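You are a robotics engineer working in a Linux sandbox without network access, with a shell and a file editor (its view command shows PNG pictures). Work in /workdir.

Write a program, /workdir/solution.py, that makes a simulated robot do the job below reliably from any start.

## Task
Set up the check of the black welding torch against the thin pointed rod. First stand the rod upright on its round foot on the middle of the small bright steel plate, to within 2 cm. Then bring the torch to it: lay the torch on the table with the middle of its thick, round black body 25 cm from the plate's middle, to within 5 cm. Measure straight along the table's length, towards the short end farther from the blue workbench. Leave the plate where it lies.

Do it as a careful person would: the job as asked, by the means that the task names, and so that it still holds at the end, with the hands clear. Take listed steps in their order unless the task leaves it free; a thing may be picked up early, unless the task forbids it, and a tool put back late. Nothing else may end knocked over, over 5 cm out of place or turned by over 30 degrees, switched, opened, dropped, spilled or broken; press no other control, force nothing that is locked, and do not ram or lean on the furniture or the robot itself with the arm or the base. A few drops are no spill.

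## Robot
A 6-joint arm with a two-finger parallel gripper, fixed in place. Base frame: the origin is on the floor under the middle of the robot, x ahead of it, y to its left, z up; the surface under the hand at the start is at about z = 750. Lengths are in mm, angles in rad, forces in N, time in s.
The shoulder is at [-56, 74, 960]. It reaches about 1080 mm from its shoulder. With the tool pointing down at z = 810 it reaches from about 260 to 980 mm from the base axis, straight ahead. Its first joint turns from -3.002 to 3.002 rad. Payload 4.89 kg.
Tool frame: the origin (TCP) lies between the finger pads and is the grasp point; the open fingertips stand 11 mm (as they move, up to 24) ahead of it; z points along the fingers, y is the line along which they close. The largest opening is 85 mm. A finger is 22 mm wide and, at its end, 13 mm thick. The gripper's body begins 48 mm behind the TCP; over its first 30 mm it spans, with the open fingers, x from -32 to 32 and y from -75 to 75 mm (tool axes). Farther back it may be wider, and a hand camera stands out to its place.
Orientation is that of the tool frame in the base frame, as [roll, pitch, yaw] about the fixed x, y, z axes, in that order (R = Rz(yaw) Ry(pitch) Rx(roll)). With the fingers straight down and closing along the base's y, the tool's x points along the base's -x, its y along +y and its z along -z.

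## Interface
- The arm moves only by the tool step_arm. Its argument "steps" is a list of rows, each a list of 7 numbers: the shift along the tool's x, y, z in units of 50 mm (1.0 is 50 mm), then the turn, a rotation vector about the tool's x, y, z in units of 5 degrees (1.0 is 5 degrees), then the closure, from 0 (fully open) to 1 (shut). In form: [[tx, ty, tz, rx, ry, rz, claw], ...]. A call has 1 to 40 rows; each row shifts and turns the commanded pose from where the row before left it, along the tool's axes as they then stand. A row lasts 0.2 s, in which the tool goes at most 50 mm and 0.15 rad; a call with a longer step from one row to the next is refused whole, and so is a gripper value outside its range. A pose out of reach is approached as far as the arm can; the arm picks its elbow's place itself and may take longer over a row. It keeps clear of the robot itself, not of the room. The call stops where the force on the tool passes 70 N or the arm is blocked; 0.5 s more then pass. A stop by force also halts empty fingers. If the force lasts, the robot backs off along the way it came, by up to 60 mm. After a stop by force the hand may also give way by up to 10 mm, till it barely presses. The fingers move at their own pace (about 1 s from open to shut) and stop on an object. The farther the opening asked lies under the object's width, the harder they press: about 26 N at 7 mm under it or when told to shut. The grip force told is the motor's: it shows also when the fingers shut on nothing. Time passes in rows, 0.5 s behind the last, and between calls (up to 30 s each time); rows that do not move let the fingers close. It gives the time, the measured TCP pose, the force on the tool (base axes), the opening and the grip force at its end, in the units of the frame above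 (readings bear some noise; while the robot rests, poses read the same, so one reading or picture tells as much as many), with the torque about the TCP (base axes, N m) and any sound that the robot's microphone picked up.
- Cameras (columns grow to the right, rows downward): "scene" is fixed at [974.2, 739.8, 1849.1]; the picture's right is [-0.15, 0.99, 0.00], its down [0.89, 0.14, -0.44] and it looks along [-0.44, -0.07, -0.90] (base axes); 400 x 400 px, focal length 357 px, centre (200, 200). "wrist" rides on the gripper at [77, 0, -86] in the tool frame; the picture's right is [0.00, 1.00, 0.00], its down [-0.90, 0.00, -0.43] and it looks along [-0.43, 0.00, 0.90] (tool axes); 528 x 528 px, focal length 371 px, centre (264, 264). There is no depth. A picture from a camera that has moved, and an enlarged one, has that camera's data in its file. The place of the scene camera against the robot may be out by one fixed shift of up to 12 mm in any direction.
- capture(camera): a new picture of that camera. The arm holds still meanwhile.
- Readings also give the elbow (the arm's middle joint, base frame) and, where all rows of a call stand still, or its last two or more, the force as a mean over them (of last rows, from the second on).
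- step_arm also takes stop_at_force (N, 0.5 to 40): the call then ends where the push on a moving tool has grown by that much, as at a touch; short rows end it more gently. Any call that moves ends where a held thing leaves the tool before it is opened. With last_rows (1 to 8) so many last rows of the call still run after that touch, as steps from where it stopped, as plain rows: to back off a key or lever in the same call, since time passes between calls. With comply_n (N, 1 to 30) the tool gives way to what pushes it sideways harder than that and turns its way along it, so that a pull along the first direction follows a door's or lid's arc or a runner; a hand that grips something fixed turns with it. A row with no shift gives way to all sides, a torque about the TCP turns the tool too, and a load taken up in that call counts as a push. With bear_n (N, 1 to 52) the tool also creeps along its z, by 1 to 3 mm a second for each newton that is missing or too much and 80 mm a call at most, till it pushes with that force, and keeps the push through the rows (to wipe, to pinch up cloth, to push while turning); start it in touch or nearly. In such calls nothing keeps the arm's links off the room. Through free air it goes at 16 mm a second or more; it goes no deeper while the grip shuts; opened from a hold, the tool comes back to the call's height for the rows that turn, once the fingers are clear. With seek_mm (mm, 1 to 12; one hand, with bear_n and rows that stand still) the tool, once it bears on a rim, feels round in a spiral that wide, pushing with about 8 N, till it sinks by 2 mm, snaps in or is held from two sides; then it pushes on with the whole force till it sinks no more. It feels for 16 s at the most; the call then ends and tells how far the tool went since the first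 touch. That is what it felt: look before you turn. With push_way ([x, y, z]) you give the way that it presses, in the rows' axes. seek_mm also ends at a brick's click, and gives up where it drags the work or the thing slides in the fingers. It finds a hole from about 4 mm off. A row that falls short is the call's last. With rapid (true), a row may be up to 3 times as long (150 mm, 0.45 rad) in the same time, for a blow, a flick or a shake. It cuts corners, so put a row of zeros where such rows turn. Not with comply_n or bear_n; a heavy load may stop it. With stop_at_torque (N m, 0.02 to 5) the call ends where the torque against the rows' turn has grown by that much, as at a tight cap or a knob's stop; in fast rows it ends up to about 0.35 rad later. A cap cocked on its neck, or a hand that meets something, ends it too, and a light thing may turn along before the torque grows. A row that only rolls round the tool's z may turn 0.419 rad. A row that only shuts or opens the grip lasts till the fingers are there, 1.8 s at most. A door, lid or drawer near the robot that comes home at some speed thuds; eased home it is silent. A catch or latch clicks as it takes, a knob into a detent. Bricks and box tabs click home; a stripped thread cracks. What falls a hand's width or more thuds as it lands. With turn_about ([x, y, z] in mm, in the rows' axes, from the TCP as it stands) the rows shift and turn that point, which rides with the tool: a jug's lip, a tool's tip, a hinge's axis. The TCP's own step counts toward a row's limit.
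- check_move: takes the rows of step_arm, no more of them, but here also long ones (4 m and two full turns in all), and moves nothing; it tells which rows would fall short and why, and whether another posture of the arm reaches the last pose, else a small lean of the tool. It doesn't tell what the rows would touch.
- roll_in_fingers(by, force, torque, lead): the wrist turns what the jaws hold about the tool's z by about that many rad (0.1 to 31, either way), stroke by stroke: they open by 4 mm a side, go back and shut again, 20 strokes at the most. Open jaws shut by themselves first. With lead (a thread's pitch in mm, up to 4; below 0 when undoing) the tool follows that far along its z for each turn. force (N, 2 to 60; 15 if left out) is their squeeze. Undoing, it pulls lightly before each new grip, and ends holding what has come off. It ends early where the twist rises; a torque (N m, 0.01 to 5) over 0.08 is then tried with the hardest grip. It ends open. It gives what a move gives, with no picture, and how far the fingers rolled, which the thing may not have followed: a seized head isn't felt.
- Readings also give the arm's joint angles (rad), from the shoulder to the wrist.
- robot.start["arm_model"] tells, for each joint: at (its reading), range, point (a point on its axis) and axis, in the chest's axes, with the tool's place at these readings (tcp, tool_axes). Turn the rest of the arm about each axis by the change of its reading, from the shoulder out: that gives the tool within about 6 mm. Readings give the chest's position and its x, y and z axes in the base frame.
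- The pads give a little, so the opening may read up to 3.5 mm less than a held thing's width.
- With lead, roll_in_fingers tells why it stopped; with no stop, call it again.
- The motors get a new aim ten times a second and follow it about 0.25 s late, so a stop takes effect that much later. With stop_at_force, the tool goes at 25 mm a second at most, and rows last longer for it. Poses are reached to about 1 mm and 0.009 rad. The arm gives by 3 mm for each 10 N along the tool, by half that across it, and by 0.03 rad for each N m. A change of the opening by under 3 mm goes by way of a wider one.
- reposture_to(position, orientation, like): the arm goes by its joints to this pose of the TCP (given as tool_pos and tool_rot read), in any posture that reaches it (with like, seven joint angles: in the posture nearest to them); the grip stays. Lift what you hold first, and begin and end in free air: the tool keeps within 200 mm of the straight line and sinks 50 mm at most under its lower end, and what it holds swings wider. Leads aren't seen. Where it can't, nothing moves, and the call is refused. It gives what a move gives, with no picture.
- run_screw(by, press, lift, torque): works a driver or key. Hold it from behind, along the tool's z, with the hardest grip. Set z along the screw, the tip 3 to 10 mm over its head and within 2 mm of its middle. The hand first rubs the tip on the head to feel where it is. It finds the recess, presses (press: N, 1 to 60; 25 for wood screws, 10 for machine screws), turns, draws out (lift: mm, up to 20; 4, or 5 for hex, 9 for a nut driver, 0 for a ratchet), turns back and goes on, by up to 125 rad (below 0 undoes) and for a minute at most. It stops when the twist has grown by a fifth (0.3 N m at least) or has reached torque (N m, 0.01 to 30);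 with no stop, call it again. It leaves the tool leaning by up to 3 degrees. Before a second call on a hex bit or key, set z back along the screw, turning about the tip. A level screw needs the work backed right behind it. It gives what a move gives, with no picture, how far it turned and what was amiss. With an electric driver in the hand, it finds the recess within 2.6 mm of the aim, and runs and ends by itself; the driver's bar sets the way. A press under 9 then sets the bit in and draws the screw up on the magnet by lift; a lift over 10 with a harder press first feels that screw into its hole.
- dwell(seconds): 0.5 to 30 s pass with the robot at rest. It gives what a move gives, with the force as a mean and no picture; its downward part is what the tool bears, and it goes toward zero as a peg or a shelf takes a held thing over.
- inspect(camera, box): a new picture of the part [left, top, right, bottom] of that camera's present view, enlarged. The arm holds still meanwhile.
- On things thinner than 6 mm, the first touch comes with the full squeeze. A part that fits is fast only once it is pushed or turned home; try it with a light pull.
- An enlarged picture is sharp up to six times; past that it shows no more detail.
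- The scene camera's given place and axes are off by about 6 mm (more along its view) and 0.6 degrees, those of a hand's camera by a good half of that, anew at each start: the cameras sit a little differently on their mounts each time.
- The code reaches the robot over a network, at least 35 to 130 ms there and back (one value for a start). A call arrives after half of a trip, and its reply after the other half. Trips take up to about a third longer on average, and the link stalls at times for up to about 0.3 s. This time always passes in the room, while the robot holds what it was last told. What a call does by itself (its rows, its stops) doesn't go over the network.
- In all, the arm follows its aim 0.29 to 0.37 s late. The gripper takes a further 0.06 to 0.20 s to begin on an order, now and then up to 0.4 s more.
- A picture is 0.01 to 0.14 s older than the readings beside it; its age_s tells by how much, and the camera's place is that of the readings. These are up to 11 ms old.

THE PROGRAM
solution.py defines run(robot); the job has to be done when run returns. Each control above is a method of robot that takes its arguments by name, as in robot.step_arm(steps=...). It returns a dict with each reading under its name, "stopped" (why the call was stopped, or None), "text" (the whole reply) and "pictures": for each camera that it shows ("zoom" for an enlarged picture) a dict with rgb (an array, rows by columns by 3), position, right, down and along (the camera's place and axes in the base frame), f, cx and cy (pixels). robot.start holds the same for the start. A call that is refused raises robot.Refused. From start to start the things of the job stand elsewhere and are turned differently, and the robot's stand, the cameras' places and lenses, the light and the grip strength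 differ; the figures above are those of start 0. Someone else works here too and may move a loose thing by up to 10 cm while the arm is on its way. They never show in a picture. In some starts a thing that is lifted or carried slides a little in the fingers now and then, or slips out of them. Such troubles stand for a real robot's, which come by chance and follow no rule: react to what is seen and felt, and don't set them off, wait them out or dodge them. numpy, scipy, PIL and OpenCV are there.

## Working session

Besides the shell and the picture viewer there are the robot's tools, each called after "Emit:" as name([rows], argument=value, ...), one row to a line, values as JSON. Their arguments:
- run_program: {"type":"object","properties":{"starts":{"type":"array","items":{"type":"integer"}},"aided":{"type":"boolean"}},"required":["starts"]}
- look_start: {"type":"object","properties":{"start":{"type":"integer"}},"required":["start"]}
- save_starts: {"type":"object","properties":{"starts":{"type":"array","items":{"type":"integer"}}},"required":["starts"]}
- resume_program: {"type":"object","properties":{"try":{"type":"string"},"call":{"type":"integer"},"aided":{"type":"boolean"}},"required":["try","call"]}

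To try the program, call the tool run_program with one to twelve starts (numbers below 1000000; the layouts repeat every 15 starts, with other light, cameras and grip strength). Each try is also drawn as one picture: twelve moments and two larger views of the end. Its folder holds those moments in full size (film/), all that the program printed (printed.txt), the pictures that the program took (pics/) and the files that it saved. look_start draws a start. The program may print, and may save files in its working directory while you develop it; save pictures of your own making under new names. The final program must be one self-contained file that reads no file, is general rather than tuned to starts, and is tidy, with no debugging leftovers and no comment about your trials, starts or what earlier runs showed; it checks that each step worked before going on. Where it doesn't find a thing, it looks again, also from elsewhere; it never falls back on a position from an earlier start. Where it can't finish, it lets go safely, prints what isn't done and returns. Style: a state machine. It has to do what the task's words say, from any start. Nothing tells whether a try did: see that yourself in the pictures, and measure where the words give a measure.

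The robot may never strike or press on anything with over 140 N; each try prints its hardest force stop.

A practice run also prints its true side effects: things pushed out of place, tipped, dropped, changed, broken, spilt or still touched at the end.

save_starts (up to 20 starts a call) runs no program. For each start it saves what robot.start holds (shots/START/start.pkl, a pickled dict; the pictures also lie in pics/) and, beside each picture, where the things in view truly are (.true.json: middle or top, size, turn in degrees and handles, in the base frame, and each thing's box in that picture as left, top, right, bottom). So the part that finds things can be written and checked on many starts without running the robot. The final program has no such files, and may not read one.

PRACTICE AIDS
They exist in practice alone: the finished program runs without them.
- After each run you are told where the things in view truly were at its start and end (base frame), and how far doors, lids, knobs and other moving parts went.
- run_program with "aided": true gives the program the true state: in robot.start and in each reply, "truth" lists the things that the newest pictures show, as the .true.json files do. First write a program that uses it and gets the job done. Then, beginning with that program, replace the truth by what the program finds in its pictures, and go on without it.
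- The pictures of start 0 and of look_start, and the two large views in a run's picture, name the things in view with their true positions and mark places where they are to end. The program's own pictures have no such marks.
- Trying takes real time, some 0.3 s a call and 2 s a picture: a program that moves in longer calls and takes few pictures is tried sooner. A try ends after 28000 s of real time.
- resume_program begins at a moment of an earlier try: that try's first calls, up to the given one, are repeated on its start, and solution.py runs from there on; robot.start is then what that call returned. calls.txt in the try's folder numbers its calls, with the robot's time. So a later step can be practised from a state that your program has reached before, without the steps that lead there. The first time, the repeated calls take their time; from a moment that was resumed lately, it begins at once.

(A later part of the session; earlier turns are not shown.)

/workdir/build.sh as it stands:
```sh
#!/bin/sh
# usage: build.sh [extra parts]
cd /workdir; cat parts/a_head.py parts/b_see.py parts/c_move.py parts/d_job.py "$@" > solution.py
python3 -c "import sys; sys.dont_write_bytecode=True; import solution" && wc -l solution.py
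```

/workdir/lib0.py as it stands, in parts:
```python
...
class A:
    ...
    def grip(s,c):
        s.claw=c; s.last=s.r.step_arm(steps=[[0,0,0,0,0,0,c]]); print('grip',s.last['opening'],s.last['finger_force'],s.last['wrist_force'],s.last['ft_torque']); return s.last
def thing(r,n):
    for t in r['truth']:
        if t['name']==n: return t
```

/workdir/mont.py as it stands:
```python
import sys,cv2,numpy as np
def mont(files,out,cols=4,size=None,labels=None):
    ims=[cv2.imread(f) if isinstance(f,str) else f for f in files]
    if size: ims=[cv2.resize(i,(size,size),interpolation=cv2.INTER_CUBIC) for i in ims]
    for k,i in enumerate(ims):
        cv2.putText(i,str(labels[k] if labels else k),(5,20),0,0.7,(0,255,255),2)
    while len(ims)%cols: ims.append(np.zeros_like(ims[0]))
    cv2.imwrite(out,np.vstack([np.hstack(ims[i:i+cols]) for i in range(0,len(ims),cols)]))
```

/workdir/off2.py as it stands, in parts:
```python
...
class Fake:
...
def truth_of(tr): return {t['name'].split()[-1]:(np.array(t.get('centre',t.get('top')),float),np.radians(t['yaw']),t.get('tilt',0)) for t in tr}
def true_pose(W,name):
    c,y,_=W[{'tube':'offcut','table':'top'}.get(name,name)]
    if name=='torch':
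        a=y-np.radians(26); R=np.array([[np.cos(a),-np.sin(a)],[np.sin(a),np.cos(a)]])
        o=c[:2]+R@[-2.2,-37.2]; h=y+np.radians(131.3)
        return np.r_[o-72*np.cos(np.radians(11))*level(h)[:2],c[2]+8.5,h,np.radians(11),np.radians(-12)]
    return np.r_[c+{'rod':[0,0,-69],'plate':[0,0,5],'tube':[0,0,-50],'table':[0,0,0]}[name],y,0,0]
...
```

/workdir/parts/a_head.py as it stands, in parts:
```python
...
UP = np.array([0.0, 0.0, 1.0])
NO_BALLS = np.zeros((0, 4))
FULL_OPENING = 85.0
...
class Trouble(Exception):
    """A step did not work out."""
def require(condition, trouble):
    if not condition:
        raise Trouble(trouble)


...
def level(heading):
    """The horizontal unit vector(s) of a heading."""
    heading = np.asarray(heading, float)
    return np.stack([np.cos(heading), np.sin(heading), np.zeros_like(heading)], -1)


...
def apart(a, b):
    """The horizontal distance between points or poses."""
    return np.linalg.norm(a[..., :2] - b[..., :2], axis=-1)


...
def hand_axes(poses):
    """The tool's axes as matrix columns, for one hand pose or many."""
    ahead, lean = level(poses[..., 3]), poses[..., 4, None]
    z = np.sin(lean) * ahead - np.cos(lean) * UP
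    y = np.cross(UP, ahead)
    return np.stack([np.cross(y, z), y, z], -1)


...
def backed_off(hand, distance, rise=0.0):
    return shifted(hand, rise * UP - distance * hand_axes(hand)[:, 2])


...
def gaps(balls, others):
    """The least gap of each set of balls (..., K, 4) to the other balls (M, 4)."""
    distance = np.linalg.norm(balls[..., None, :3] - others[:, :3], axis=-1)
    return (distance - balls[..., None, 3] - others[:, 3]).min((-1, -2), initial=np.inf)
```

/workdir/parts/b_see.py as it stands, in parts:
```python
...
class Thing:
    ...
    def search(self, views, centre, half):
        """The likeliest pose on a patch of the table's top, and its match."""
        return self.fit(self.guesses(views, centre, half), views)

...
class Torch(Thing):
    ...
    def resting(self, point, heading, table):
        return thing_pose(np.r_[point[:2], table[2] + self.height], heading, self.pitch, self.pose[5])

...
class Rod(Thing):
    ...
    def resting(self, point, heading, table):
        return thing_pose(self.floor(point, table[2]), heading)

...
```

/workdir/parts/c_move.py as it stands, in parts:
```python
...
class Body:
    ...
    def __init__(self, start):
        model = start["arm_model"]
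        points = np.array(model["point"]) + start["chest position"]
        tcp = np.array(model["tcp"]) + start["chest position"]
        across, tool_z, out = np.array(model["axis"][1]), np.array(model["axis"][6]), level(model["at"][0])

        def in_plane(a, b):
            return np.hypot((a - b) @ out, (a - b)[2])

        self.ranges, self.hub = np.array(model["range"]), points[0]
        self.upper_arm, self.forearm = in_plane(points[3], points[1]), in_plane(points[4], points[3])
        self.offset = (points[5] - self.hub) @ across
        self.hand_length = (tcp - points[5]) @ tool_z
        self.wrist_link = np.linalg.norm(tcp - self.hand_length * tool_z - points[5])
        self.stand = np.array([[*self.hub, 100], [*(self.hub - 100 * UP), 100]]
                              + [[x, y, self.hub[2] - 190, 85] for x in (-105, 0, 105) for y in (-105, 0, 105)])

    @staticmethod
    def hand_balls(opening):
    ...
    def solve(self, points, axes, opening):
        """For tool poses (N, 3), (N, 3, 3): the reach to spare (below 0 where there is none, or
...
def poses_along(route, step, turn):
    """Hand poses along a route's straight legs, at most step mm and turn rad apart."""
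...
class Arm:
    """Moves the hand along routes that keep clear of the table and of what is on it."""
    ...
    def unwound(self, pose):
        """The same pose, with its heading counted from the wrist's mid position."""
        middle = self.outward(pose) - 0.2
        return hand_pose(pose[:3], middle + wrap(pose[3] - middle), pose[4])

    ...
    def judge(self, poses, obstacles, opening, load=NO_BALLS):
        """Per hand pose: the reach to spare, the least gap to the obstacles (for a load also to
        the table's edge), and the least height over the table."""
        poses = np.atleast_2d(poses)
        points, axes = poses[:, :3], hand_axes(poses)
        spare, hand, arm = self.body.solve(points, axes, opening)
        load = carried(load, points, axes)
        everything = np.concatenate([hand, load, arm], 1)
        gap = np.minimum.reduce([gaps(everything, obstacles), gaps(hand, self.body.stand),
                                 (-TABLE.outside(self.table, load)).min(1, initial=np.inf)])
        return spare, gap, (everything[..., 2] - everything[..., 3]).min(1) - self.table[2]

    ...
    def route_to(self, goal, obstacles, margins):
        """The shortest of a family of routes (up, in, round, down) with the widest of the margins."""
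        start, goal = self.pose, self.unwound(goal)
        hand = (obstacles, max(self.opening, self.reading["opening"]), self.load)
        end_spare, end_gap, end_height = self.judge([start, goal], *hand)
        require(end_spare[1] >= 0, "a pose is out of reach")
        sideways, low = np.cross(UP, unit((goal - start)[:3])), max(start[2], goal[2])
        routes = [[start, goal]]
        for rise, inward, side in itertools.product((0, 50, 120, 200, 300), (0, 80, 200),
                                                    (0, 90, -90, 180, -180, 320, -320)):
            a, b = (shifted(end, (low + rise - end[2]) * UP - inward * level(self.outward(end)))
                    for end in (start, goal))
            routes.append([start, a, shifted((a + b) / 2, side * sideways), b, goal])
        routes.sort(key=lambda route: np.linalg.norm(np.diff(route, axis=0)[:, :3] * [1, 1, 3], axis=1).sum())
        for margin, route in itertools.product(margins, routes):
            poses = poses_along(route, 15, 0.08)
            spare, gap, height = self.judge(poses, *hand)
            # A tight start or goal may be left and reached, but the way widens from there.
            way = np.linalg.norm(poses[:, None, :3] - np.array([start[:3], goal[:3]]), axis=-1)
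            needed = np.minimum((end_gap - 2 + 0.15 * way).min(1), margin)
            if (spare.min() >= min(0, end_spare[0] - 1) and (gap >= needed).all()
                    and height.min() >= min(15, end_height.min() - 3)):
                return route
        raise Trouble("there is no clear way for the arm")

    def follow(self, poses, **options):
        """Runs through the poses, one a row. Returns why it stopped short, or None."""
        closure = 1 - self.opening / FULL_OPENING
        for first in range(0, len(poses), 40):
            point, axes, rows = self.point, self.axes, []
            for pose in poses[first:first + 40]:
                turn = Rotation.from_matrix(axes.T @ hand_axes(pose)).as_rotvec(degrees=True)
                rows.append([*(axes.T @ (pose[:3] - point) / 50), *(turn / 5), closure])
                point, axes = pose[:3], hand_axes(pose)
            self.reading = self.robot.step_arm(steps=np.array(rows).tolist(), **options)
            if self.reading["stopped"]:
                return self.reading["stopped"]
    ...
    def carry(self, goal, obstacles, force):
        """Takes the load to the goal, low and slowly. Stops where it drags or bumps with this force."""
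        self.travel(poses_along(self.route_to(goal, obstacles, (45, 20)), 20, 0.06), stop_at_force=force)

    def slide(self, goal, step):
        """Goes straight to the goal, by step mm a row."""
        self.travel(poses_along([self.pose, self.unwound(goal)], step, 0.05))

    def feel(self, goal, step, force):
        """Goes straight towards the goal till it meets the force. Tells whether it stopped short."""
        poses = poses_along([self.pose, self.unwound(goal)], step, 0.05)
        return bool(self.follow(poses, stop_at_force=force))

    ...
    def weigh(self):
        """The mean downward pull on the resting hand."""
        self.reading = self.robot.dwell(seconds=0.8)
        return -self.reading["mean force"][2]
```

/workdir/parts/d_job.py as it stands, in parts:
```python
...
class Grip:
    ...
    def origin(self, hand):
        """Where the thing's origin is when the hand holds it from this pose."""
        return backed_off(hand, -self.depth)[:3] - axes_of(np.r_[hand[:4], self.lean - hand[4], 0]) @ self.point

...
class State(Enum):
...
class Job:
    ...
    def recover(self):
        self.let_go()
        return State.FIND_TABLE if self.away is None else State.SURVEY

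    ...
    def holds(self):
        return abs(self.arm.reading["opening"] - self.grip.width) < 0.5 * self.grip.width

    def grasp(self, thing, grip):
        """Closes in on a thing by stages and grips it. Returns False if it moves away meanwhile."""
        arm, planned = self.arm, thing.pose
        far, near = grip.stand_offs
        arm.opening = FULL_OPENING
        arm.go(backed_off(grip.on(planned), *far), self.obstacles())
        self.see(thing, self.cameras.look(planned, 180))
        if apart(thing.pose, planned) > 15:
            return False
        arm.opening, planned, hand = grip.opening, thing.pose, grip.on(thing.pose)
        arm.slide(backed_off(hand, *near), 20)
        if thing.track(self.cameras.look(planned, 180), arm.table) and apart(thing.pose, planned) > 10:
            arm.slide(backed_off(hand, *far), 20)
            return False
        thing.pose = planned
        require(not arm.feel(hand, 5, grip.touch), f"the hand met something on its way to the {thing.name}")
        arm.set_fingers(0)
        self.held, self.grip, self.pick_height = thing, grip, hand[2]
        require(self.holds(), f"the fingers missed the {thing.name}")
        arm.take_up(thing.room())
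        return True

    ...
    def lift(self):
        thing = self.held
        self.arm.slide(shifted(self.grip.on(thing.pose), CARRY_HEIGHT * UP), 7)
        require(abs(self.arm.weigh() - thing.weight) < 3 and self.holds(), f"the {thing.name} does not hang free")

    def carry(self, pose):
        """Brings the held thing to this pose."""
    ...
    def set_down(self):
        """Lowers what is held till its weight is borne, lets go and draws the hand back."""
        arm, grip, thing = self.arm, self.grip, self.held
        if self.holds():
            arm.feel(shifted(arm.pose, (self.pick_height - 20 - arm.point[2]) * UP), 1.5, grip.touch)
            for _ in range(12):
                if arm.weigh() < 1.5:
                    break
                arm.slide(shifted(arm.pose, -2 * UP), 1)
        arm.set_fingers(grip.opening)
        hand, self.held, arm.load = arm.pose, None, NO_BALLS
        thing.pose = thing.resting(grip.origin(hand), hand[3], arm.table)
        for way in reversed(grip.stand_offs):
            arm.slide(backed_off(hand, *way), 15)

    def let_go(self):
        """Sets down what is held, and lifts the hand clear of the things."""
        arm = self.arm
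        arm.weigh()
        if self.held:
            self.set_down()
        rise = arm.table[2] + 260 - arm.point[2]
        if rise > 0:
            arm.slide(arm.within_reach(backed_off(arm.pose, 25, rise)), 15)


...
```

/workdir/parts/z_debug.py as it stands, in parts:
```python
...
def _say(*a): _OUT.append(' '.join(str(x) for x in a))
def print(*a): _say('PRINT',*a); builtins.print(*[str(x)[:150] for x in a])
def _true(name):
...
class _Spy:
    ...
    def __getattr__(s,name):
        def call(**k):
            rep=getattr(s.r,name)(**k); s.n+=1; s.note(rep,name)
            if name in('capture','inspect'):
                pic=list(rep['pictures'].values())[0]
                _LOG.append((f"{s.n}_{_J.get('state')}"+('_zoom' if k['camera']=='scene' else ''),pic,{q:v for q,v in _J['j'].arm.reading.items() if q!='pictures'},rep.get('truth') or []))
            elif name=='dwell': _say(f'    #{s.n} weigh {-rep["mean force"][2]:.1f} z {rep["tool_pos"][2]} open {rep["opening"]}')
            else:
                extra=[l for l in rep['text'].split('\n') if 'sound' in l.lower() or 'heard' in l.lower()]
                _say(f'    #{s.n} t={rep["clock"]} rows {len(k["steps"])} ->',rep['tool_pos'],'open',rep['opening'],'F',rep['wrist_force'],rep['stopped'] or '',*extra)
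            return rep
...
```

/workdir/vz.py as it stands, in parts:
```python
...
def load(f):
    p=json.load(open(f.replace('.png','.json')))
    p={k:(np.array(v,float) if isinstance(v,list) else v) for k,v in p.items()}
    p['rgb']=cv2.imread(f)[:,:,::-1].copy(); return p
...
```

View /workdir/v/a.png

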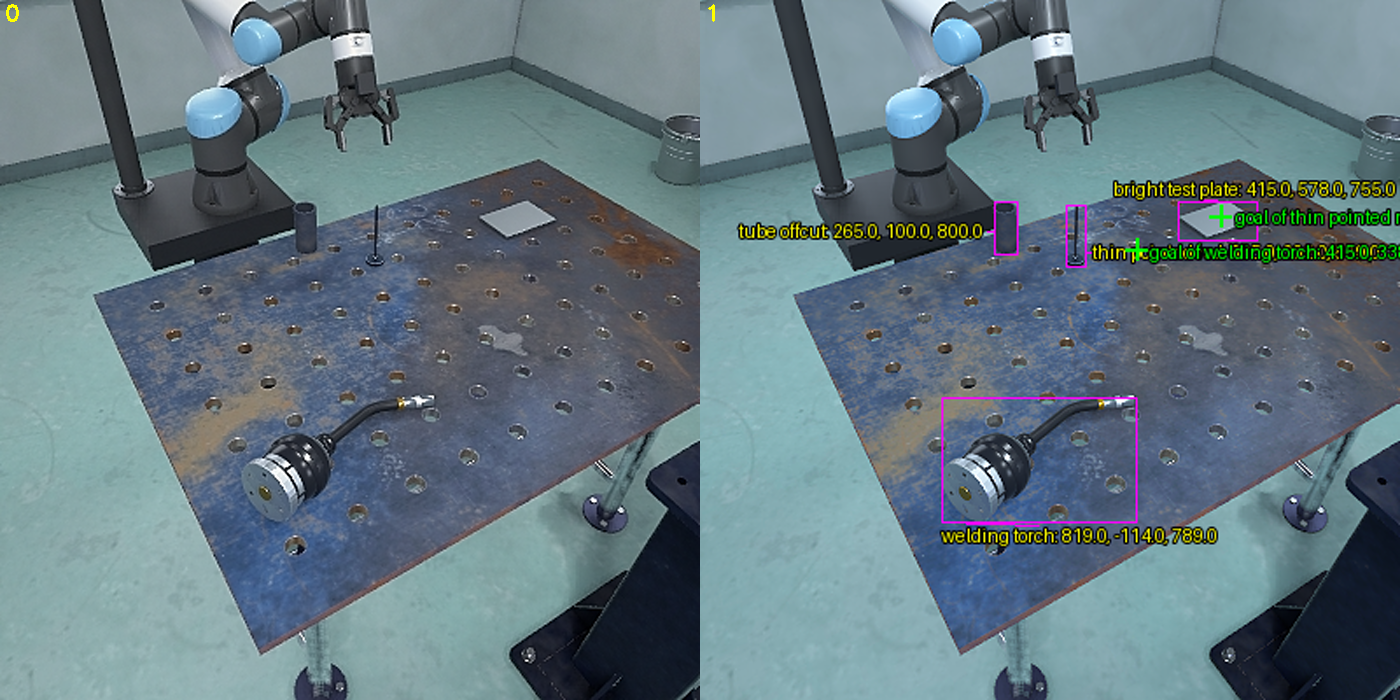

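```bash
cd /workdir && cat > parts/t_map.py <<'EOF'
def run(robot):
    import pickle
    arm=Arm(robot); rng=np.random.default_rng(1); out=[]
    while len(out)<500:
        a=rng.uniform(-0.9,1.9); r=rng.uniform(200,620)
        p=np.r_[arm.body.hub[:2]+r*level(a)[:2],rng.uniform(780,1200),a+rng.uniform(-1.7,1.7),np.radians(rng.uniform(-55,62))]
        if arm.judge(p,NO_BALLS,85)[0][0]<0: continue
        p=arm.unwound(p)
        point,axes,rows=arm.point,arm.axes,[]
        for q in poses_along([arm.pose,p],150,0.4):
            turn=Rotation.from_matrix(axes.T@hand_axes(q)).as_rotvec(degrees=True)
            rows.append([*(axes.T@(q[:3]-point)/50),*(turn/5),0]); point,axes=q[:3],hand_axes(q)
        try: rep=robot.check_move(steps=np.array(rows).tolist())
        except robot.Refused as e: rep={'text':'REFUSED '+str(e)}
        out.append((p,len(rows),rep['text']))
    print({k:v for k,v in rep.items() if k!='pictures'})
    pickle.dump((robot.start,out),open('map.pkl','wb'))
EOF
./build.sh parts/t_map.py
```

```text
1116 solution.py
```

Emit:
run_program(starts=[23,17], aided=true)

```text
start 23: the program ran to its end; ended at 60 s after 500 calls; force stops 0; side effects: none; picture: runs/021_start23/film.png
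truly, at the start (base frame, mm): thin pointed rod middle [398.0, 85.0, 819.0], turned -137.0 degrees; bright test plate middle [415.0, 578.0, 755.0], turned -90.0 degrees; welding torch middle [819.0, -114.0, 789.0], turned -19.0 degrees; welding table top top [600.0, 250.0, 750.0], turned -90.0 degrees; tube offcut middle [265.0, 100.0, 800.0], turned -90.0 degrees; gas nozzle middle [774.0, 41.0, 761.0], turned -19.0 degrees
truly, at the end (base frame, mm): thin pointed rod middle [398.0, 85.0, 819.0], turned -137.0 degrees; bright test plate middle [415.0, 578.0, 755.0], turned -90.0 degrees; welding torch middle [819.0, -114.0, 789.0], turned -19.0 degrees; welding table top top [600.0, 250.0, 750.0], turned -90.0 degrees; tube offcut middle [265.0, 100.0, 800.0], turned -90.0 degrees; gas nozzle middle [774.0, 41.0, 761.0], turned -19.0 degrees
{'stopped': None, 'text': 'every row is in reach', 'every row is in reach': '', 'truth': [{'name': 'thin pointed rod', 'centre': [398.0, 85.0, 819.0], 'size': [40.0, 40.0, 137.0], 'yaw': -137.0, 'tilt': 0, 'foot_top_z': [750.0, 887.0]}, {'name': 'bright test plate', 'centre': [415.0, 578.0, 755.0], 'size': [150.0, 100.0, 10.0], 'yaw': -90.0, 'tilt': 0, 'foot_top_z': [750.0, 760.0]}, {'name': 'welding torch', 'centre': [819.0, -114.0, 789.0], 'size': [214.0, 98.0, 328.0], 'yaw': -19.0, 'tilt': 92, 'foot_top_z': [709.0, 868.0]}, {'name': 'welding table top', 'top': [600.0, 250.0, 750.0], 'size': [1160.0, 760.0], 'yaw': -90.0}, {'name': 'tube offcut', 'centre': [265.0, 100.0, 800.0], 'size': [48.0, 46.0, 100.0], 'yaw': -90.0, 'tilt': 0, 'foot_top_z': [750.0, 850.0]}, {'name': 'gas nozzle', 'centre': [774.0, 41.0, 761.0], 'size': [20.0, 20.0, 52.0], 'yaw': -19.0, 'tilt': 92, 'foot_top_z': [748.0, 773.0]}]}

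start 17: the program ran to its end; ended at 43 s after 500 calls; force stops 0; side effects: none; picture: runs/021_start17/film.png
truly, at the start (base frame, mm): thin pointed rod middle [259.0, 653.0, 819.0], turned 29.0 degrees; bright test plate middle [120.0, 773.0, 755.0], turned -45.0 degrees; welding torch middle [695.0, 534.0, 789.0], turned 26.0 degrees; welding table top top [283.0, 636.0, 750.0], turned -45.0 degrees; tube offcut middle [176.0, 361.0, 800.0], turned -45.0 degrees
truly, at the end (base frame, mm): thin pointed rod middle [259.0, 653.0, 819.0], turned 29.0 degrees; bright test plate middle [120.0, 773.0, 755.0], turned -45.0 degrees; welding torch middle [695.0, 534.0, 789.0], turned 26.0 degrees; welding table top top [283.0, 636.0, 750.0], turned -45.0 degrees; tube offcut middle [176.0, 361.0, 800.0], turned -45.0 degrees
{'stopped': None, 'text': "would fall short: row 2, 3, 4, 5, 6 (row 2: the arm would meet the robot's body; short by 25.0 mm and 0.07 rad; another posture of the arm reaches the last pose)", 'would fall short': "row 2, 3, 4, 5, 6 (row 2: the arm would meet the robot's body; short by 25.0 mm and 0.07 rad; another posture of the arm reaches the last pose)", 'truth': [{'name': 'thin pointed rod', 'centre': [259.0, 653.0, 819.0], 'size': [40.0, 40.0, 137.0], 'yaw': 29.0, 'tilt': 0, 'foot_top_z': [750.0, 887.0]}, {'name': 'bright test plate', 'centre': [120.0, 773.0, 755.0], 'size': [150.0, 100.0, 10.0], 'yaw': -45.0, 'tilt': 0, 'foot_top_z': [750.0, 760.0]}, {'name': 'welding torch', 'centre': [695.0, 534.0, 789.0], 'size': [214.0, 98.0, 328.0], 'yaw': 26.0, 'tilt': 92, 'foot_top_z': [709.0, 868.0]}, {'name': 'welding table top', 'top': [283.0, 636.0, 750.0], 'size': [1160.0, 760.0], 'yaw': -45.0}, {'name': 'tube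 offcut', 'centre': [176.0, 361.0, 800.0], 'size': [48.0, 46.0, 100.0], 'yaw': -45.0, 'tilt': 0, 'foot_top_z': [750.0, 850.0]}]}
```

```bash
cd /workdir && cat > t6.py <<'EOF'
from off2 import *
import re,collections
for s in (23,17):
    st,out=pickle.load(open(f'runs/021_start{s}/map.pkl','rb')); arm=Arm(Fake(st)); b=arm.body
    C=collections.Counter(); good=[];bad=[]
    for p,n,t in out:
        P=poses_along([arm.pose,p],150,0.4)
        m=re.search(r'\(row (\d+): ([^;]*); short by ([\d.]+) mm and ([\d.]+)',t)
        C[m[2] if m else t[:30]]+=1
        k=int(m[1])-1 if m else n
        good+=list(P[:k])
        if m: bad.append((P[k],m[2],float(m[3])))
    print(s,C)
    def feats(P):
        P=np.array(P); sp,hand,a=b.solve(P[:,:3],hand_axes(P),85)
        lift=np.arccos((a[:,-1,2]-960)/b.upper_arm)*np.sign(((a[:,6,:2]-b.hub[:2])*(a[:,2,:2]-b.hub[:2])).sum(1))
        hu=np.array([gaps(h,x[-7:]) for h,x in zip(hand,a)]); hf=np.array([gaps(h,x[6:13]) for h,x in zip(hand,a)]); wu=np.array([gaps(x[:6],x[-7:]) for x in a])
        return np.c_[sp,a[:,6,:3],gaps(hand,b.stand),gaps(a[:,:6],b.stand),hu,hf,wu]
    G=feats(good); B=feats([x[0] for x in bad]); ok=G[:,0]>0
    print('good min',G[ok].min(0)); print('good p1',np.percentile(G[ok],1,axis=0))
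    print('cols: spare elbow(xyz) hand-stand wrist-stand hand-upper hand-fore wrist-upper')
    sel=[i for i in range(len(B)) if B[i,0]>0]
    print(len(sel))
    for i in sel[:26]: print(B[i].round(),bad[i][1][-16:],bad[i][2])
    im=np.full((600,600,3),255,np.uint8)
    for F,c in ((G[ok],(0,160,0)),(B[sel],(0,0,255))):
        for f in F: cv2.circle(im,(int(300+f[1]*.8),int(300-f[2]*.8)),2,c,-1)
    cv2.imwrite(f'v/m{s}.png',im)
mont(['v/m23.png','v/m17.png'],'v/a.png',cols=2)
EOF
python3 t6.py
```

```text
23 Counter({'every row is in reach': 456, "the arm would meet the robot's body": 44})
good min [  37.58 -246.78 -249.57 1233.38   17.17   55.83   18.85   16.35   50.66]
good p1 [ 141.94 -191.88 -118.79 1277.65   81.07   89.21   73.56   54.87   74.41]
cols: spare elbow(xyz) hand-stand wrist-stand hand-upper hand-fore wrist-upper
40
[ 510.  -93. -215. 1293.  172.  149.  183.  102.  118.] the robot's body 91.0
[ 371.  -55.  -91. 1359.  169.  288.  160.  118.  213.] the robot's body 12.0
[ 436.    4.  -93. 1371.  252.  223.  246.  117.  169.] the robot's body 93.0
[ 434.  -55. -128. 1349.  120.  225.   70.  121.  187.] the robot's body 109.0
[ 391.  -20. -106. 1364.  279.  268.  278.  113.  196.] the robot's body 83.0
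[ 447.  -63.  -93. 1356.  211.  212.  220.  125.  163.] the robot's body 15.0
[ 504. -130. -119. 1321.  140.  155.  132.  120.  126.] the robot's body 13.0
[ 538.  -90. -105. 1343.  125.  121.  100.  121.   99.] the robot's body 15.0
[ 328.  -13.  -96. 1368.  201.  331.  210.   67.  229.] the robot's body 24.0
[ 547.  -41. -105. 1359.  106.  112.  142.  115.   91.] the robot's body 37.0
[ 424.  -60.  -94. 1357.  100.  235.  142.   54.  186.] the robot's body 8.0
[ 303.  -29. -104. 1362.  252.  356.  260.   99.  233.] the robot's body 38.0
[ 449. -135. -155. 1304.  160.  210.  170.  122.  165.] the robot's body 61.0
[ 379.  -67. -120. 1347.  255.  280.  250.  125.  203.] the robot's body 90.0
[ 491.  -64. -130. 1345.  207.  168.  224.  103.  132.] the robot's body 53.0
[ 453.  -25.  -95. 1365.  223.  206.  218.  119.  159.] the robot's body 36.0
[ 320.  -31. -134. 1353.  163.  339.  165.  104.  238.] the robot's body 127.0
[ 391. -104. -107. 1337.  245.  268.  192.  132.  203.] the robot's body 17.0
[ 518. -156. -129. 1302.  148.  141.  110.  131.  118.] the robot's body 20.0
[ 446. -129. -130. 1318.  124.  213.  113.  104.  172.] the robot's body 27.0
[ 587.   -7. -105. 1366.  160.   72.  172.   99.   56.] the robot's body 90.0
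[ 342.  -95. -110. 1340.  217.  317.  210.  116.  223.] the robot's body 24.0
[ 419. -110. -155. 1317.  163.  240.  117.  125.  192.] the robot's body 64.0
[ 453. -136. -153. 1305.  109.  206.  114.  116.  167.] the robot's body 53.0
[ 586. -111. -161. 1314.  129.   73.  121.  126.   58.] the robot's body 107.0
[ 453.  -86. -161. 1325.   92.  206.  114.   78.  166.] the robot's body 68.0
17 Counter({'every row is in reach': 395, "the arm would meet the robot's body": 105})
good min [  37.6  -207.19 -249.51 1233.41   17.17   55.82   18.84   16.39   50.91]
good p1 [ 139.39 -154.76  -98.41 1306.96   77.74   96.15   75.72   54.37   79.98]
cols: spare elbow(xyz) hand-stand wrist-stand hand-upper hand-fore wrist-upper
105
[ 488.  -20.  -99. 1366.  229.  171.  232.  125.  134.] the robot's body 5.0
[ 463.  -58. -134. 1345.  220.  196.  217.  115.  153.] the robot's body 51.0
[ 360.  -39.  -90. 1363.  254.  299.  268.  118.  211.] the robot's body 6.0
[ 402.  -63. -131. 1345.  238.  257.  240.  116.  191.] the robot's body 59.0
[ 410.   -5. -123. 1361.  253.  249.  279.  108.  185.] the robot's body 21.0
[ 436. -100. -123. 1334.  242.  223.  241.  126.  169.] the robot's body 61.0
[ 476. -153.  -65. 1322.  152.  183.  137.  120.  149.] the robot's body 115.0
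[ 410. -159.  -44. 1322.  234.  249.  230.  125.  185.] the robot's body 133.0
[ 447.  -49.  -89. 1361.  192.  212.  199.  120.  164.] the robot's body 3.0
[ 397.  -65. -113. 1350.  233.  262.  274.  102.  194.] the robot's body 99.0
[ 462.  -50. -105. 1357.  221.  197.  218.  117.  154.] the robot's body 29.0
[ 345.  -38.  -98. 1362.  244.  314.  253.  119.  219.] the robot's body 19.0
[ 345.   -1. -100. 1368.  217.  314.  178.  123.  225.] the robot's body 4.0
[ 366. -136.  -90. 1326.  207.  293.  196.  119.  211.] the robot's body 104.0
[ 434.  -55. -128. 1349.  120.  225.   70.  121.  187.] the robot's body 85.0
[ 452. -126.  -82. 1333.  159.  207.  186.  113.  162.] the robot's body 130.0
[ 479.  -36. -134. 1352.  220.  180.  222.  125.  141.] the robot's body 26.0
[ 394.  -42.  -92. 1362.  246.  265.  268.  115.  195.] the robot's body 11.0
[ 548.   95. -109. 1369.  172.  111.  212.   96.   90.] the robot's body 107.0
[ 507.  -68. -186. 1320.  124.  152.  141.  119.  124.] the robot's body 95.0
[ 565.  -18. -120. 1360.   97.   94.  142.  114.   77.] the robot's body 23.0
[ 367.  -49. -107. 1356.  232.  292.  229.  121.  209.] the robot's body 32.0
[ 424.  -60.  -94. 1357.  100.  235.  142.   54.  186.] the robot's body 16.0
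[ 447.  -52.  -94. 1359.  214.  212.  209.  119.  163.] the robot's body 19.0
[ 402.  -24. -119. 1359.  257.  256.  253.  123.  189.] the robot's body 20.0
[ 399.  -43. -102. 1360.  229.  260.  231.  120.  194.] the robot's body 23.0
```

View /workdir/v/a.png

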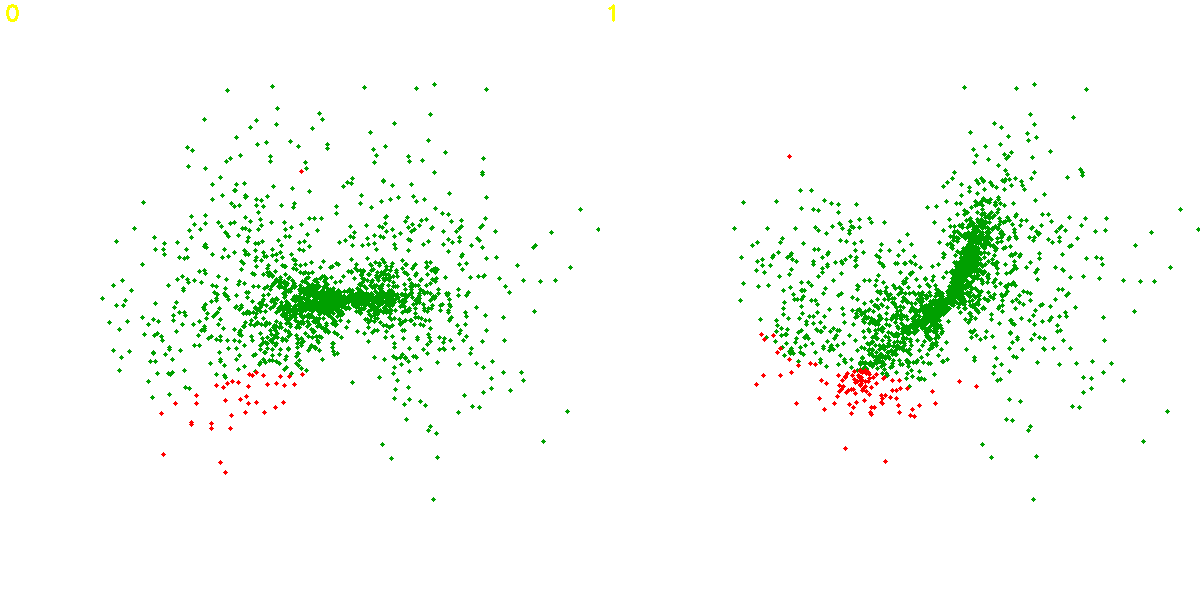

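```bash
cd /workdir && cat > t7.py <<'EOF'
from off2 import *
import re
G=[];B=[]
for s in (23,17):
    st,out=pickle.load(open(f'runs/021_start{s}/map.pkl','rb')); arm=Arm(Fake(st)); b=arm.body
    for p,n,t in out:
        P=poses_along([arm.pose,p],150,0.4); m=re.search(r'\(row (\d+): ([^;]*); short by ([\d.]+) mm',t); k=int(m[1])-1 if m else n
        G+=list(P[:k])
        if m: B.append(poses_along([P[k-1] if k else arm.pose,P[k]],10,0.03))
G=np.array(G); sp,h,aG=b.solve(G[:,:3],hand_axes(G),85); aG=aG[sp>0]
aB=[]
for P in B:
    sp,h,a=b.solve(P[:,:3],hand_axes(P),85)
    if sp.min()>0: aB.append((P,h,a))
res=[]
for cx in range(-120,0,10):
  for cy in range(-280,-150,10):
    d=lambda a:(np.linalg.norm(a[...,:2]-[cx,cy],axis=-1)-a[...,3]).min(-1)
    g=d(aG); bb=np.sort([d(a).min() for P,h,a in aB]); R=bb[-3]; res.append(((g<R).sum(),cx,cy,R,bb[-2:],g.min()))
res.sort(key=lambda r:r[0]); print(*res[:6],sep='\n')
_,cx,cy,R,*_=res[0]
for P,h,a in aB:
    if d(a).min()>0 and (np.linalg.norm(a[...,:2]-[cx,cy],axis=-1)-a[...,3]).min()>R: print(P[-1],gaps(h,b.stand).min(),gaps(a[:,:6],b.stand).min(),min(gaps(x,y[6:]) for x,y in zip(h,a)))
EOF
python3 t7.py
```

```text
(np.int64(7), -60, -230, np.float64(74.3696691408527), array([121.92, 178.42]), np.float64(-12.112051512138933))
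(np.int64(7), -60, -220, np.float64(65.33576529692729), array([119.89, 168.46]), np.float64(-10.786156815715366))
(np.int64(10), -60, -210, np.float64(56.44970841009908), array([118.06, 158.49]), np.float64(-7.351791925072341))
(np.int64(12), -60, -240, np.float64(84.22299572951593), array([124.46, 188.4 ]), np.float64(-11.137848640652201))
(np.int64(12), -50, -250, np.float64(93.62286827936063), array([118.1 , 190.23]), np.float64(-16.910875768171998))
(np.int64(13), -60, -250, np.float64(94.16523326096387), array([127.51, 197.71]), np.float64(-8.006377898237645))
[270.49  -9.07 986.77   1.59   0.91] 46.61314362450577 142.34055242706853 -12.828249021144345
[228.22  47.53 921.35  -0.87  -0.46] 15.319541436303268 93.42630284042085 4.942304320306647
```

```bash
cd /workdir && python3 - <<'EOF'
m=open('parts/c_move.py').read()
m=m.replace('''for x in (-105, 0, 105) for y in (-105, 0, 105)])
''','''for x in (-105, 0, 105) for y in (-105, 0, 105)])
        self.pole = np.array([[-60, -220, self.hub[2] + z, 68] for z in range(-100, 500, 40)])    # on the stand
''')
m=m.replace('''gaps(hand, self.body.stand),
''','''gaps(hand, self.body.stand), gaps(arm, self.body.pole),
''')
m=m.replace('''            needed = np.minimum((end_gap - 2 + 0.15 * way).min(1), margin)
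            if (spare.min() >= min(0, end_spare[0] - 1) and (gap >= needed).all()
                    and height.min() >= min(15, end_height.min() - 3)):
                return route
        raise Trouble("there is no clear way for the arm")

    def follow(self, poses, **options):
        """Runs through the poses, one a row. Returns why it stopped short, or None."""
        closure = 1 - self.opening / FULL_OPENING
        for first in range(0, len(poses), 40):
            point, axes, rows = self.point, self.axes, []
            for pose in poses[first:first + 40]:
                turn = Rotation.from_matrix(axes.T @ hand_axes(pose)).as_rotvec(degrees=True)
                rows.append([*(axes.T @ (pose[:3] - point) / 50), *(turn / 5), closure])
                point, axes = pose[:3], hand_axes(pose)
            self.reading = self.robot.step_arm(steps=np.array(rows).tolist(), **options)
''','''            needed = np.minimum((end_gap - 4 + 0.15 * np.maximum(way - 30, 0)).min(1), margin)
            if (spare.min() >= min(0, end_spare[0] - 1) and (gap >= needed).all()
                    and height.min() >= min(15, end_height.min() - 3) and self.permits(route)):
                return route
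        raise Trouble("there is no clear way for the arm")

    def rows(self, poses):
        """The rows that lead from where the hand is through these poses."""
        point, axes, rows = self.point, self.axes, []
        for pose in poses:
            turn = Rotation.from_matrix(axes.T @ hand_axes(pose)).as_rotvec(degrees=True)
            rows.append([*(axes.T @ (pose[:3] - point) / 50), *(turn / 5), 1 - self.opening / FULL_OPENING])
            point, axes = pose[:3], hand_axes(pose)
        return np.array(rows).tolist()

    def permits(self, route):
        return "would fall short" not in self.robot.check_move(steps=self.rows(poses_along(route, 100, 0.25)[:40]))

    def follow(self, poses, **options):
        """Runs through the poses, one a row. Returns why it stopped short, or None."""
        for first in range(0, len(poses), 40):
            self.reading = self.robot.step_arm(steps=self.rows(poses[first:first + 40]), **options)
''')
m=m.replace('self.route_to(goal, obstacles, (45, 20))','self.route_to(goal, obstacles, (30, 15))')
open('parts/c_move.py','w').write(m)

j=open('parts/d_job.py').read()
a=j.index('    def let_go('); b=j.index('def run(robot)')
j=j[:a].rstrip()+'\n\n\n'+j[b:]
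j=j.replace('''        self.let_go()
        return State.FIND_TABLE''','''        if self.held:
            self.set_down()
        return State.FIND_TABLE''')
j=j.replace('''            self.let_go()
''','''            if self.held:
                self.set_down()
''')
j=j.replace('''        if self.holds():
            arm.feel(''','''        arm.weigh()
        if self.holds():
            arm.feel(''')
j=j.replace('''        require(not arm.feel(hand, 5, grip.touch), f"the hand met something on its way to the {thing.name}")
''','''        if arm.feel(hand, 5, grip.touch):
            self.draw_back(grip)
            raise Trouble(f"the hand met something on its way to the {thing.name}")
''')
j=j.replace('''        hand, self.held, arm.load = arm.pose, None, NO_BALLS
        thing.pose = thing.resting(grip.origin(hand), hand[3], arm.table)
        for way in reversed(grip.stand_offs):
            arm.slide(backed_off(hand, *way), 15)
''','''        self.held, arm.load = None, NO_BALLS
        thing.pose = thing.resting(grip.origin(arm.pose), arm.pose[3], arm.table)
        self.draw_back(grip)

    def draw_back(self, grip):
        hand = self.arm.pose
        for way in reversed(grip.stand_offs):
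            self.arm.slide(backed_off(hand, *way), 15)
''')
open('parts/d_job.py','w').write(j)
z=open('parts/z_debug.py').read()
z=z.replace('''            elif name=='dwell':''','''            elif name=='check_move':
                if 'short' in rep['text']: _say('    check_move',rep['text'][:150])
            elif name=='dwell':''').replace("rep['stopped'] or ''","(rep['stopped'] or '')[:70]")
z=z.replace("'sound' in l.lower() or 'heard' in l.lower()","'sound' in l.lower() or 'heard' in l.lower() or 'out of reach' in l")
z=z.replace("[str(x)[:150] for x in a]","[str(x)[:100] for x in a]")
open('parts/z_debug.py','w').write(z)
EOF
./build.sh parts/z_debug.py
cat > score.py <<'EOF'
from off2 import *
for d in sorted(sum((glob.glob(a) for a in sys.argv[1:]),[])):
    L=pickle.load(open(d+'/log.pkl','rb')); W={}
    for l in L: W.update(truth_of(l[3]))
    try:
        P,T,R=(true_pose(W,n) for n in ('plate','torch','rod')); ax=level(W['top'][1])
        print(d[5:].ljust(14),f'rod {apart(P,R):.0f} mm tilt {W["rod"][2]}  torch along {(T-P)[:3]@ax:.0f} across {(T-P)[:3]@np.cross(UP,ax):.0f}')
    except KeyError as e: print(d,e)
EOF
```

```text
1183 solution.py
```

Emit:
run_program(starts=[23,30,31,32,33,34,35,36,37,38], aided=true)

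```text
start 23: the program ran to its end; ended at 211 s after 103 calls; force stops 0; side effects: none; picture: runs/022_start23/film.png
truly, at the start (base frame, mm): thin pointed rod middle [398.0, 85.0, 819.0], turned -137.0 degrees; bright test plate middle [415.0, 578.0, 755.0], turned -90.0 degrees; welding torch middle [819.0, -114.0, 789.0], turned -19.0 degrees; welding table top top [600.0, 250.0, 750.0], turned -90.0 degrees; tube offcut middle [265.0, 100.0, 800.0], turned -90.0 degrees; gas nozzle middle [774.0, 41.0, 761.0], turned -19.0 degrees
truly, at the end (base frame, mm): thin pointed rod middle [415.0, 578.0, 829.0], turned 180.0 degrees; bright test plate middle [415.0, 578.0, 755.0], turned -90.0 degrees; welding torch middle [385.0, 417.0, 789.0], turned 1.0 degrees; welding table top top [600.0, 250.0, 750.0], turned -90.0 degrees; tube offcut middle [265.0, 100.0, 800.0], turned -90.0 degrees; gas nozzle middle [290.0, 548.0, 761.0], turned 1.0 degrees
The rod stands on the middle of the plate, and the torch lies 25 cm from it.
11 states; 0 BAD; cpu 59

start 30: the program ran to its end; ended at 193 s after 101 calls; force stops 0; side effects: none; picture: runs/022_start30/film.png
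truly, at the start (base frame, mm): thin pointed rod middle [390.0, 683.0, 819.0], turned -45.0 degrees; bright test plate middle [209.0, 1025.0, 755.0], turned -45.0 degrees; welding torch middle [695.0, 604.0, 789.0], turned 26.0 degrees; welding table top top [283.0, 707.0, 750.0], turned -45.0 degrees; tube offcut middle [223.0, 435.0, 800.0], turned -45.0 degrees
truly, at the end (base frame, mm): thin pointed rod middle [209.0, 1022.0, 829.0], turned -62.0 degrees; bright test plate middle [209.0, 1024.0, 755.0], turned -45.0 degrees; welding torch middle [298.0, 856.0, 796.0], turned 51.0 degrees; welding table top top [283.0, 707.0, 750.0], turned -45.0 degrees; gas nozzle middle [137.0, 867.0, 767.0], turned 51.0 degrees; tube offcut middle [223.0, 435.0, 800.0], turned -45.0 degrees
The rod stands on the middle of the plate, and the torch lies 25 cm from it.
11 states; 1 BAD; cpu 58

start 31: the program ran to its end; ended at 276 s after 149 calls; force stops 0; side effects: none; picture: runs/022_start31/film.png
truly, at the start (base frame, mm): thin pointed rod middle [667.0, 295.0, 819.0], turned -29.0 degrees; bright test plate middle [535.0, 610.0, 755.0], turned -90.0 degrees; welding torch middle [869.0, -114.0, 789.0], turned -19.0 degrees; welding table top top [650.0, 250.0, 750.0], turned -90.0 degrees; tube offcut middle [332.0, 100.0, 800.0], turned -90.0 degrees
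truly, at the end (base frame, mm): thin pointed rod middle [536.0, 608.0, 829.0], turned 7.0 degrees; bright test plate middle [535.0, 610.0, 755.0], turned -90.0 degrees; welding torch middle [487.0, 435.0, 789.0], turned 11.0 degrees; welding table top top [650.0, 250.0, 750.0], turned -90.0 degrees; tube offcut middle [332.0, 100.0, 800.0], turned -90.0 degrees; gas nozzle middle [371.0, 548.0, 761.0], turned 11.0 degrees
PLACE_ROD: the arm did not get there (stopped in row 6: the force on the tool changed by as much as 
The rod stands on the middle of the plate, and the torch lies 25 cm from it.
16 states; 0 BAD; cpu 89

start 32: the program ran to its end; ended at 189 s after 103 calls; force stops 0; side effects: none; picture: runs/022_start32/film.png
truly, at the start (base frame, mm): thin pointed rod middle [259.0, 653.0, 819.0], turned 29.0 degrees; bright test plate middle [120.0, 773.0, 755.0], turned -45.0 degrees; welding torch middle [695.0, 534.0, 789.0], turned 26.0 degrees; welding table top top [283.0, 636.0, 750.0], turned -45.0 degrees; tube offcut middle [176.0, 361.0, 800.0], turned -45.0 degrees
truly, at the end (base frame, mm): thin pointed rod middle [119.0, 773.0, 829.0], turned 42.0 degrees; bright test plate middle [119.0, 772.0, 755.0], turned -45.0 degrees; welding torch middle [216.0, 636.0, 789.0], turned 46.0 degrees; welding table top top [283.0, 636.0, 750.0], turned -45.0 degrees; tube offcut middle [176.0, 361.0, 800.0], turned -45.0 degrees; gas nozzle middle [56.0, 662.0, 761.0], turned 46.0 degrees
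The rod stands on the middle of the plate, and the torch lies 25 cm from it.
11 states; 0 BAD; cpu 59

start 33: the program ran to its end; ended at 207 s after 103 calls; force stops 0; side effects: none; picture: runs/022_start33/film.png
truly, at the start (base frame, mm): thin pointed rod middle [358.0, 625.0, 819.0], turned 21.0 degrees; bright test plate middle [159.0, 1049.0, 755.0], turned -45.0 degrees; welding torch middle [695.0, 534.0, 789.0], turned 26.0 degrees; welding table top top [283.0, 637.0, 750.0], turned -45.0 degrees; tube offcut middle [133.0, 405.0, 800.0], turned -45.0 degrees; gas nozzle middle [553.0, 612.0, 761.0], turned 26.0 degrees
truly, at the end (base frame, mm): thin pointed rod middle [160.0, 1047.0, 829.0], turned 26.0 degrees; bright test plate middle [159.0, 1049.0, 755.0], turned -45.0 degrees; welding torch middle [248.0, 895.0, 789.0], turned 56.0 degrees; welding table top top [283.0, 637.0, 750.0], turned -45.0 degrees; gas nozzle middle [86.0, 892.0, 761.0], turned 56.0 degrees
The rod stands on the middle of the plate, and the torch lies 25 cm from it.
11 states; 0 BAD; cpu 59

start 34: the program ran to its end; ended at 268 s after 149 calls; force stops 0; side effects: none; picture: runs/022_start34/film.png
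truly, at the start (base frame, mm): thin pointed rod middle [498.0, 136.0, 819.0], turned -131.0 degrees; bright test plate middle [746.0, 511.0, 755.0], turned -90.0 degrees; welding torch middle [819.0, -164.0, 789.0], turned -19.0 degrees; welding table top top [600.0, 200.0, 750.0], turned -90.0 degrees; gas nozzle middle [774.0, -9.0, 761.0], turned -19.0 degrees; tube offcut middle [330.0, 11.0, 800.0], turned -90.0 degrees
truly, at the end (base frame, mm): thin pointed rod middle [745.0, 511.0, 829.0], turned -97.0 degrees; bright test plate middle [746.0, 511.0, 755.0], turned -90.0 degrees; welding torch middle [704.0, 339.0, 789.0], turned 13.0 degrees; welding table top top [600.0, 200.0, 750.0], turned -90.0 degrees; gas nozzle middle [583.0, 448.0, 761.0], turned 13.0 degrees
PLACE_ROD: the arm did not get there (stopped in row 7: the force on the tool changed by as much as 
The rod stands on the middle of the plate, and the torch lies 25 cm from it.
16 states; 0 BAD; cpu 97

start 35: the program ran to its end; ended at 198 s after 101 calls; force stops 0; side effects: none; picture: runs/022_start35/film.png
truly, at the start (base frame, mm): thin pointed rod middle [440.0, 684.0, 819.0], turned 131.0 degrees; bright test plate middle [188.0, 1063.0, 755.0], turned -45.0 degrees; welding torch middle [695.0, 605.0, 789.0], turned 26.0 degrees; welding table top top [283.0, 707.0, 750.0], turned -45.0 degrees; tube offcut middle [159.0, 449.0, 800.0], turned -45.0 degrees
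truly, at the end (base frame, mm): thin pointed rod middle [188.0, 1061.0, 829.0], turned 154.0 degrees; bright test plate middle [188.0, 1063.0, 755.0], turned -45.0 degrees; welding torch middle [280.0, 912.0, 789.0], turned 57.0 degrees; welding table top top [283.0, 707.0, 750.0], turned -45.0 degrees; gas nozzle middle [118.0, 908.0, 761.0], turned 57.0 degrees
The rod stands on the middle of the plate, and the torch lies 25 cm from it.
11 states; 2 BAD; cpu 59

start 36: the program ran to its end; ended at 177 s after 101 calls; force stops 0; side effects: none; picture: runs/022_start36/film.png
truly, at the start (base frame, mm): thin pointed rod middle [467.0, 638.0, 819.0], turned -76.0 degrees; bright test plate middle [315.0, 921.0, 755.0], turned -45.0 degrees; welding torch middle [695.0, 534.0, 789.0], turned 26.0 degrees; welding table top top [283.0, 636.0, 750.0], turned -45.0 degrees; tube offcut middle [122.0, 416.0, 800.0], turned -45.0 degrees
truly, at the end (base frame, mm): thin pointed rod middle [315.0, 919.0, 829.0], turned -59.0 degrees; bright test plate middle [315.0, 921.0, 755.0], turned -45.0 degrees; welding torch middle [406.0, 768.0, 789.0], turned 56.0 degrees; welding table top top [283.0, 636.0, 750.0], turned -45.0 degrees; gas nozzle middle [244.0, 765.0, 761.0], turned 56.0 degrees
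The rod stands on the middle of the plate, and the torch lies 25 cm from it.
11 states; 0 BAD; cpu 57

start 37: the program ran to its end; ended at 190 s after 103 calls; force stops 0; side effects: none; picture: runs/022_start37/film.png
truly, at the start (base frame, mm): thin pointed rod middle [288.0, 645.0, 819.0], turned 121.0 degrees; bright test plate middle [141.0, 957.0, 755.0], turned -45.0 degrees; welding torch middle [730.0, 498.0, 789.0], turned 26.0 degrees; welding table top top [318.0, 601.0, 750.0], turned -45.0 degrees; tube offcut middle [328.0, 399.0, 800.0], turned -45.0 degrees; gas nozzle middle [589.0, 576.0, 761.0], turned 26.0 degrees
truly, at the end (base frame, mm): thin pointed rod middle [141.0, 956.0, 829.0], turned 135.0 degrees; bright test plate middle [141.0, 957.0, 755.0], turned -45.0 degrees; welding torch middle [230.0, 803.0, 789.0], turned 57.0 degrees; welding table top top [318.0, 601.0, 750.0], turned -45.0 degrees; tube offcut middle [328.0, 399.0, 800.0], turned -45.0 degrees; gas nozzle middle [69.0, 799.0, 761.0], turned 57.0 degrees
The rod stands on the middle of the plate, and the torch lies 25 cm from it.
11 states; 0 BAD; cpu 57

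start 38: the program ran to its end; ended at 207 s after 103 calls; force stops 0; side effects: none; picture: runs/022_start38/film.png
truly, at the start (base frame, mm): thin pointed rod middle [398.0, 85.0, 819.0], turned -137.0 degrees; bright test plate middle [415.0, 578.0, 755.0], turned -90.0 degrees; welding torch middle [819.0, -114.0, 789.0], turned -19.0 degrees; welding table top top [600.0, 250.0, 750.0], turned -90.0 degrees; gas nozzle middle [774.0, 41.0, 761.0], turned -19.0 degrees; tube offcut middle [265.0, 100.0, 800.0], turned -90.0 degrees
truly, at the end (base frame, mm): thin pointed rod middle [415.0, 577.0, 829.0], turned 175.0 degrees; bright test plate middle [415.0, 578.0, 755.0], turned -90.0 degrees; welding torch middle [382.0, 416.0, 789.0], turned 1.0 degrees; welding table top top [600.0, 250.0, 750.0], turned -90.0 degrees; tube offcut middle [265.0, 100.0, 800.0], turned -90.0 degrees; gas nozzle middle [286.0, 546.0, 761.0], turned 1.0 degrees
The rod stands on the middle of the plate, and the torch lies 25 cm from it.
11 states; 0 BAD; cpu 58
```

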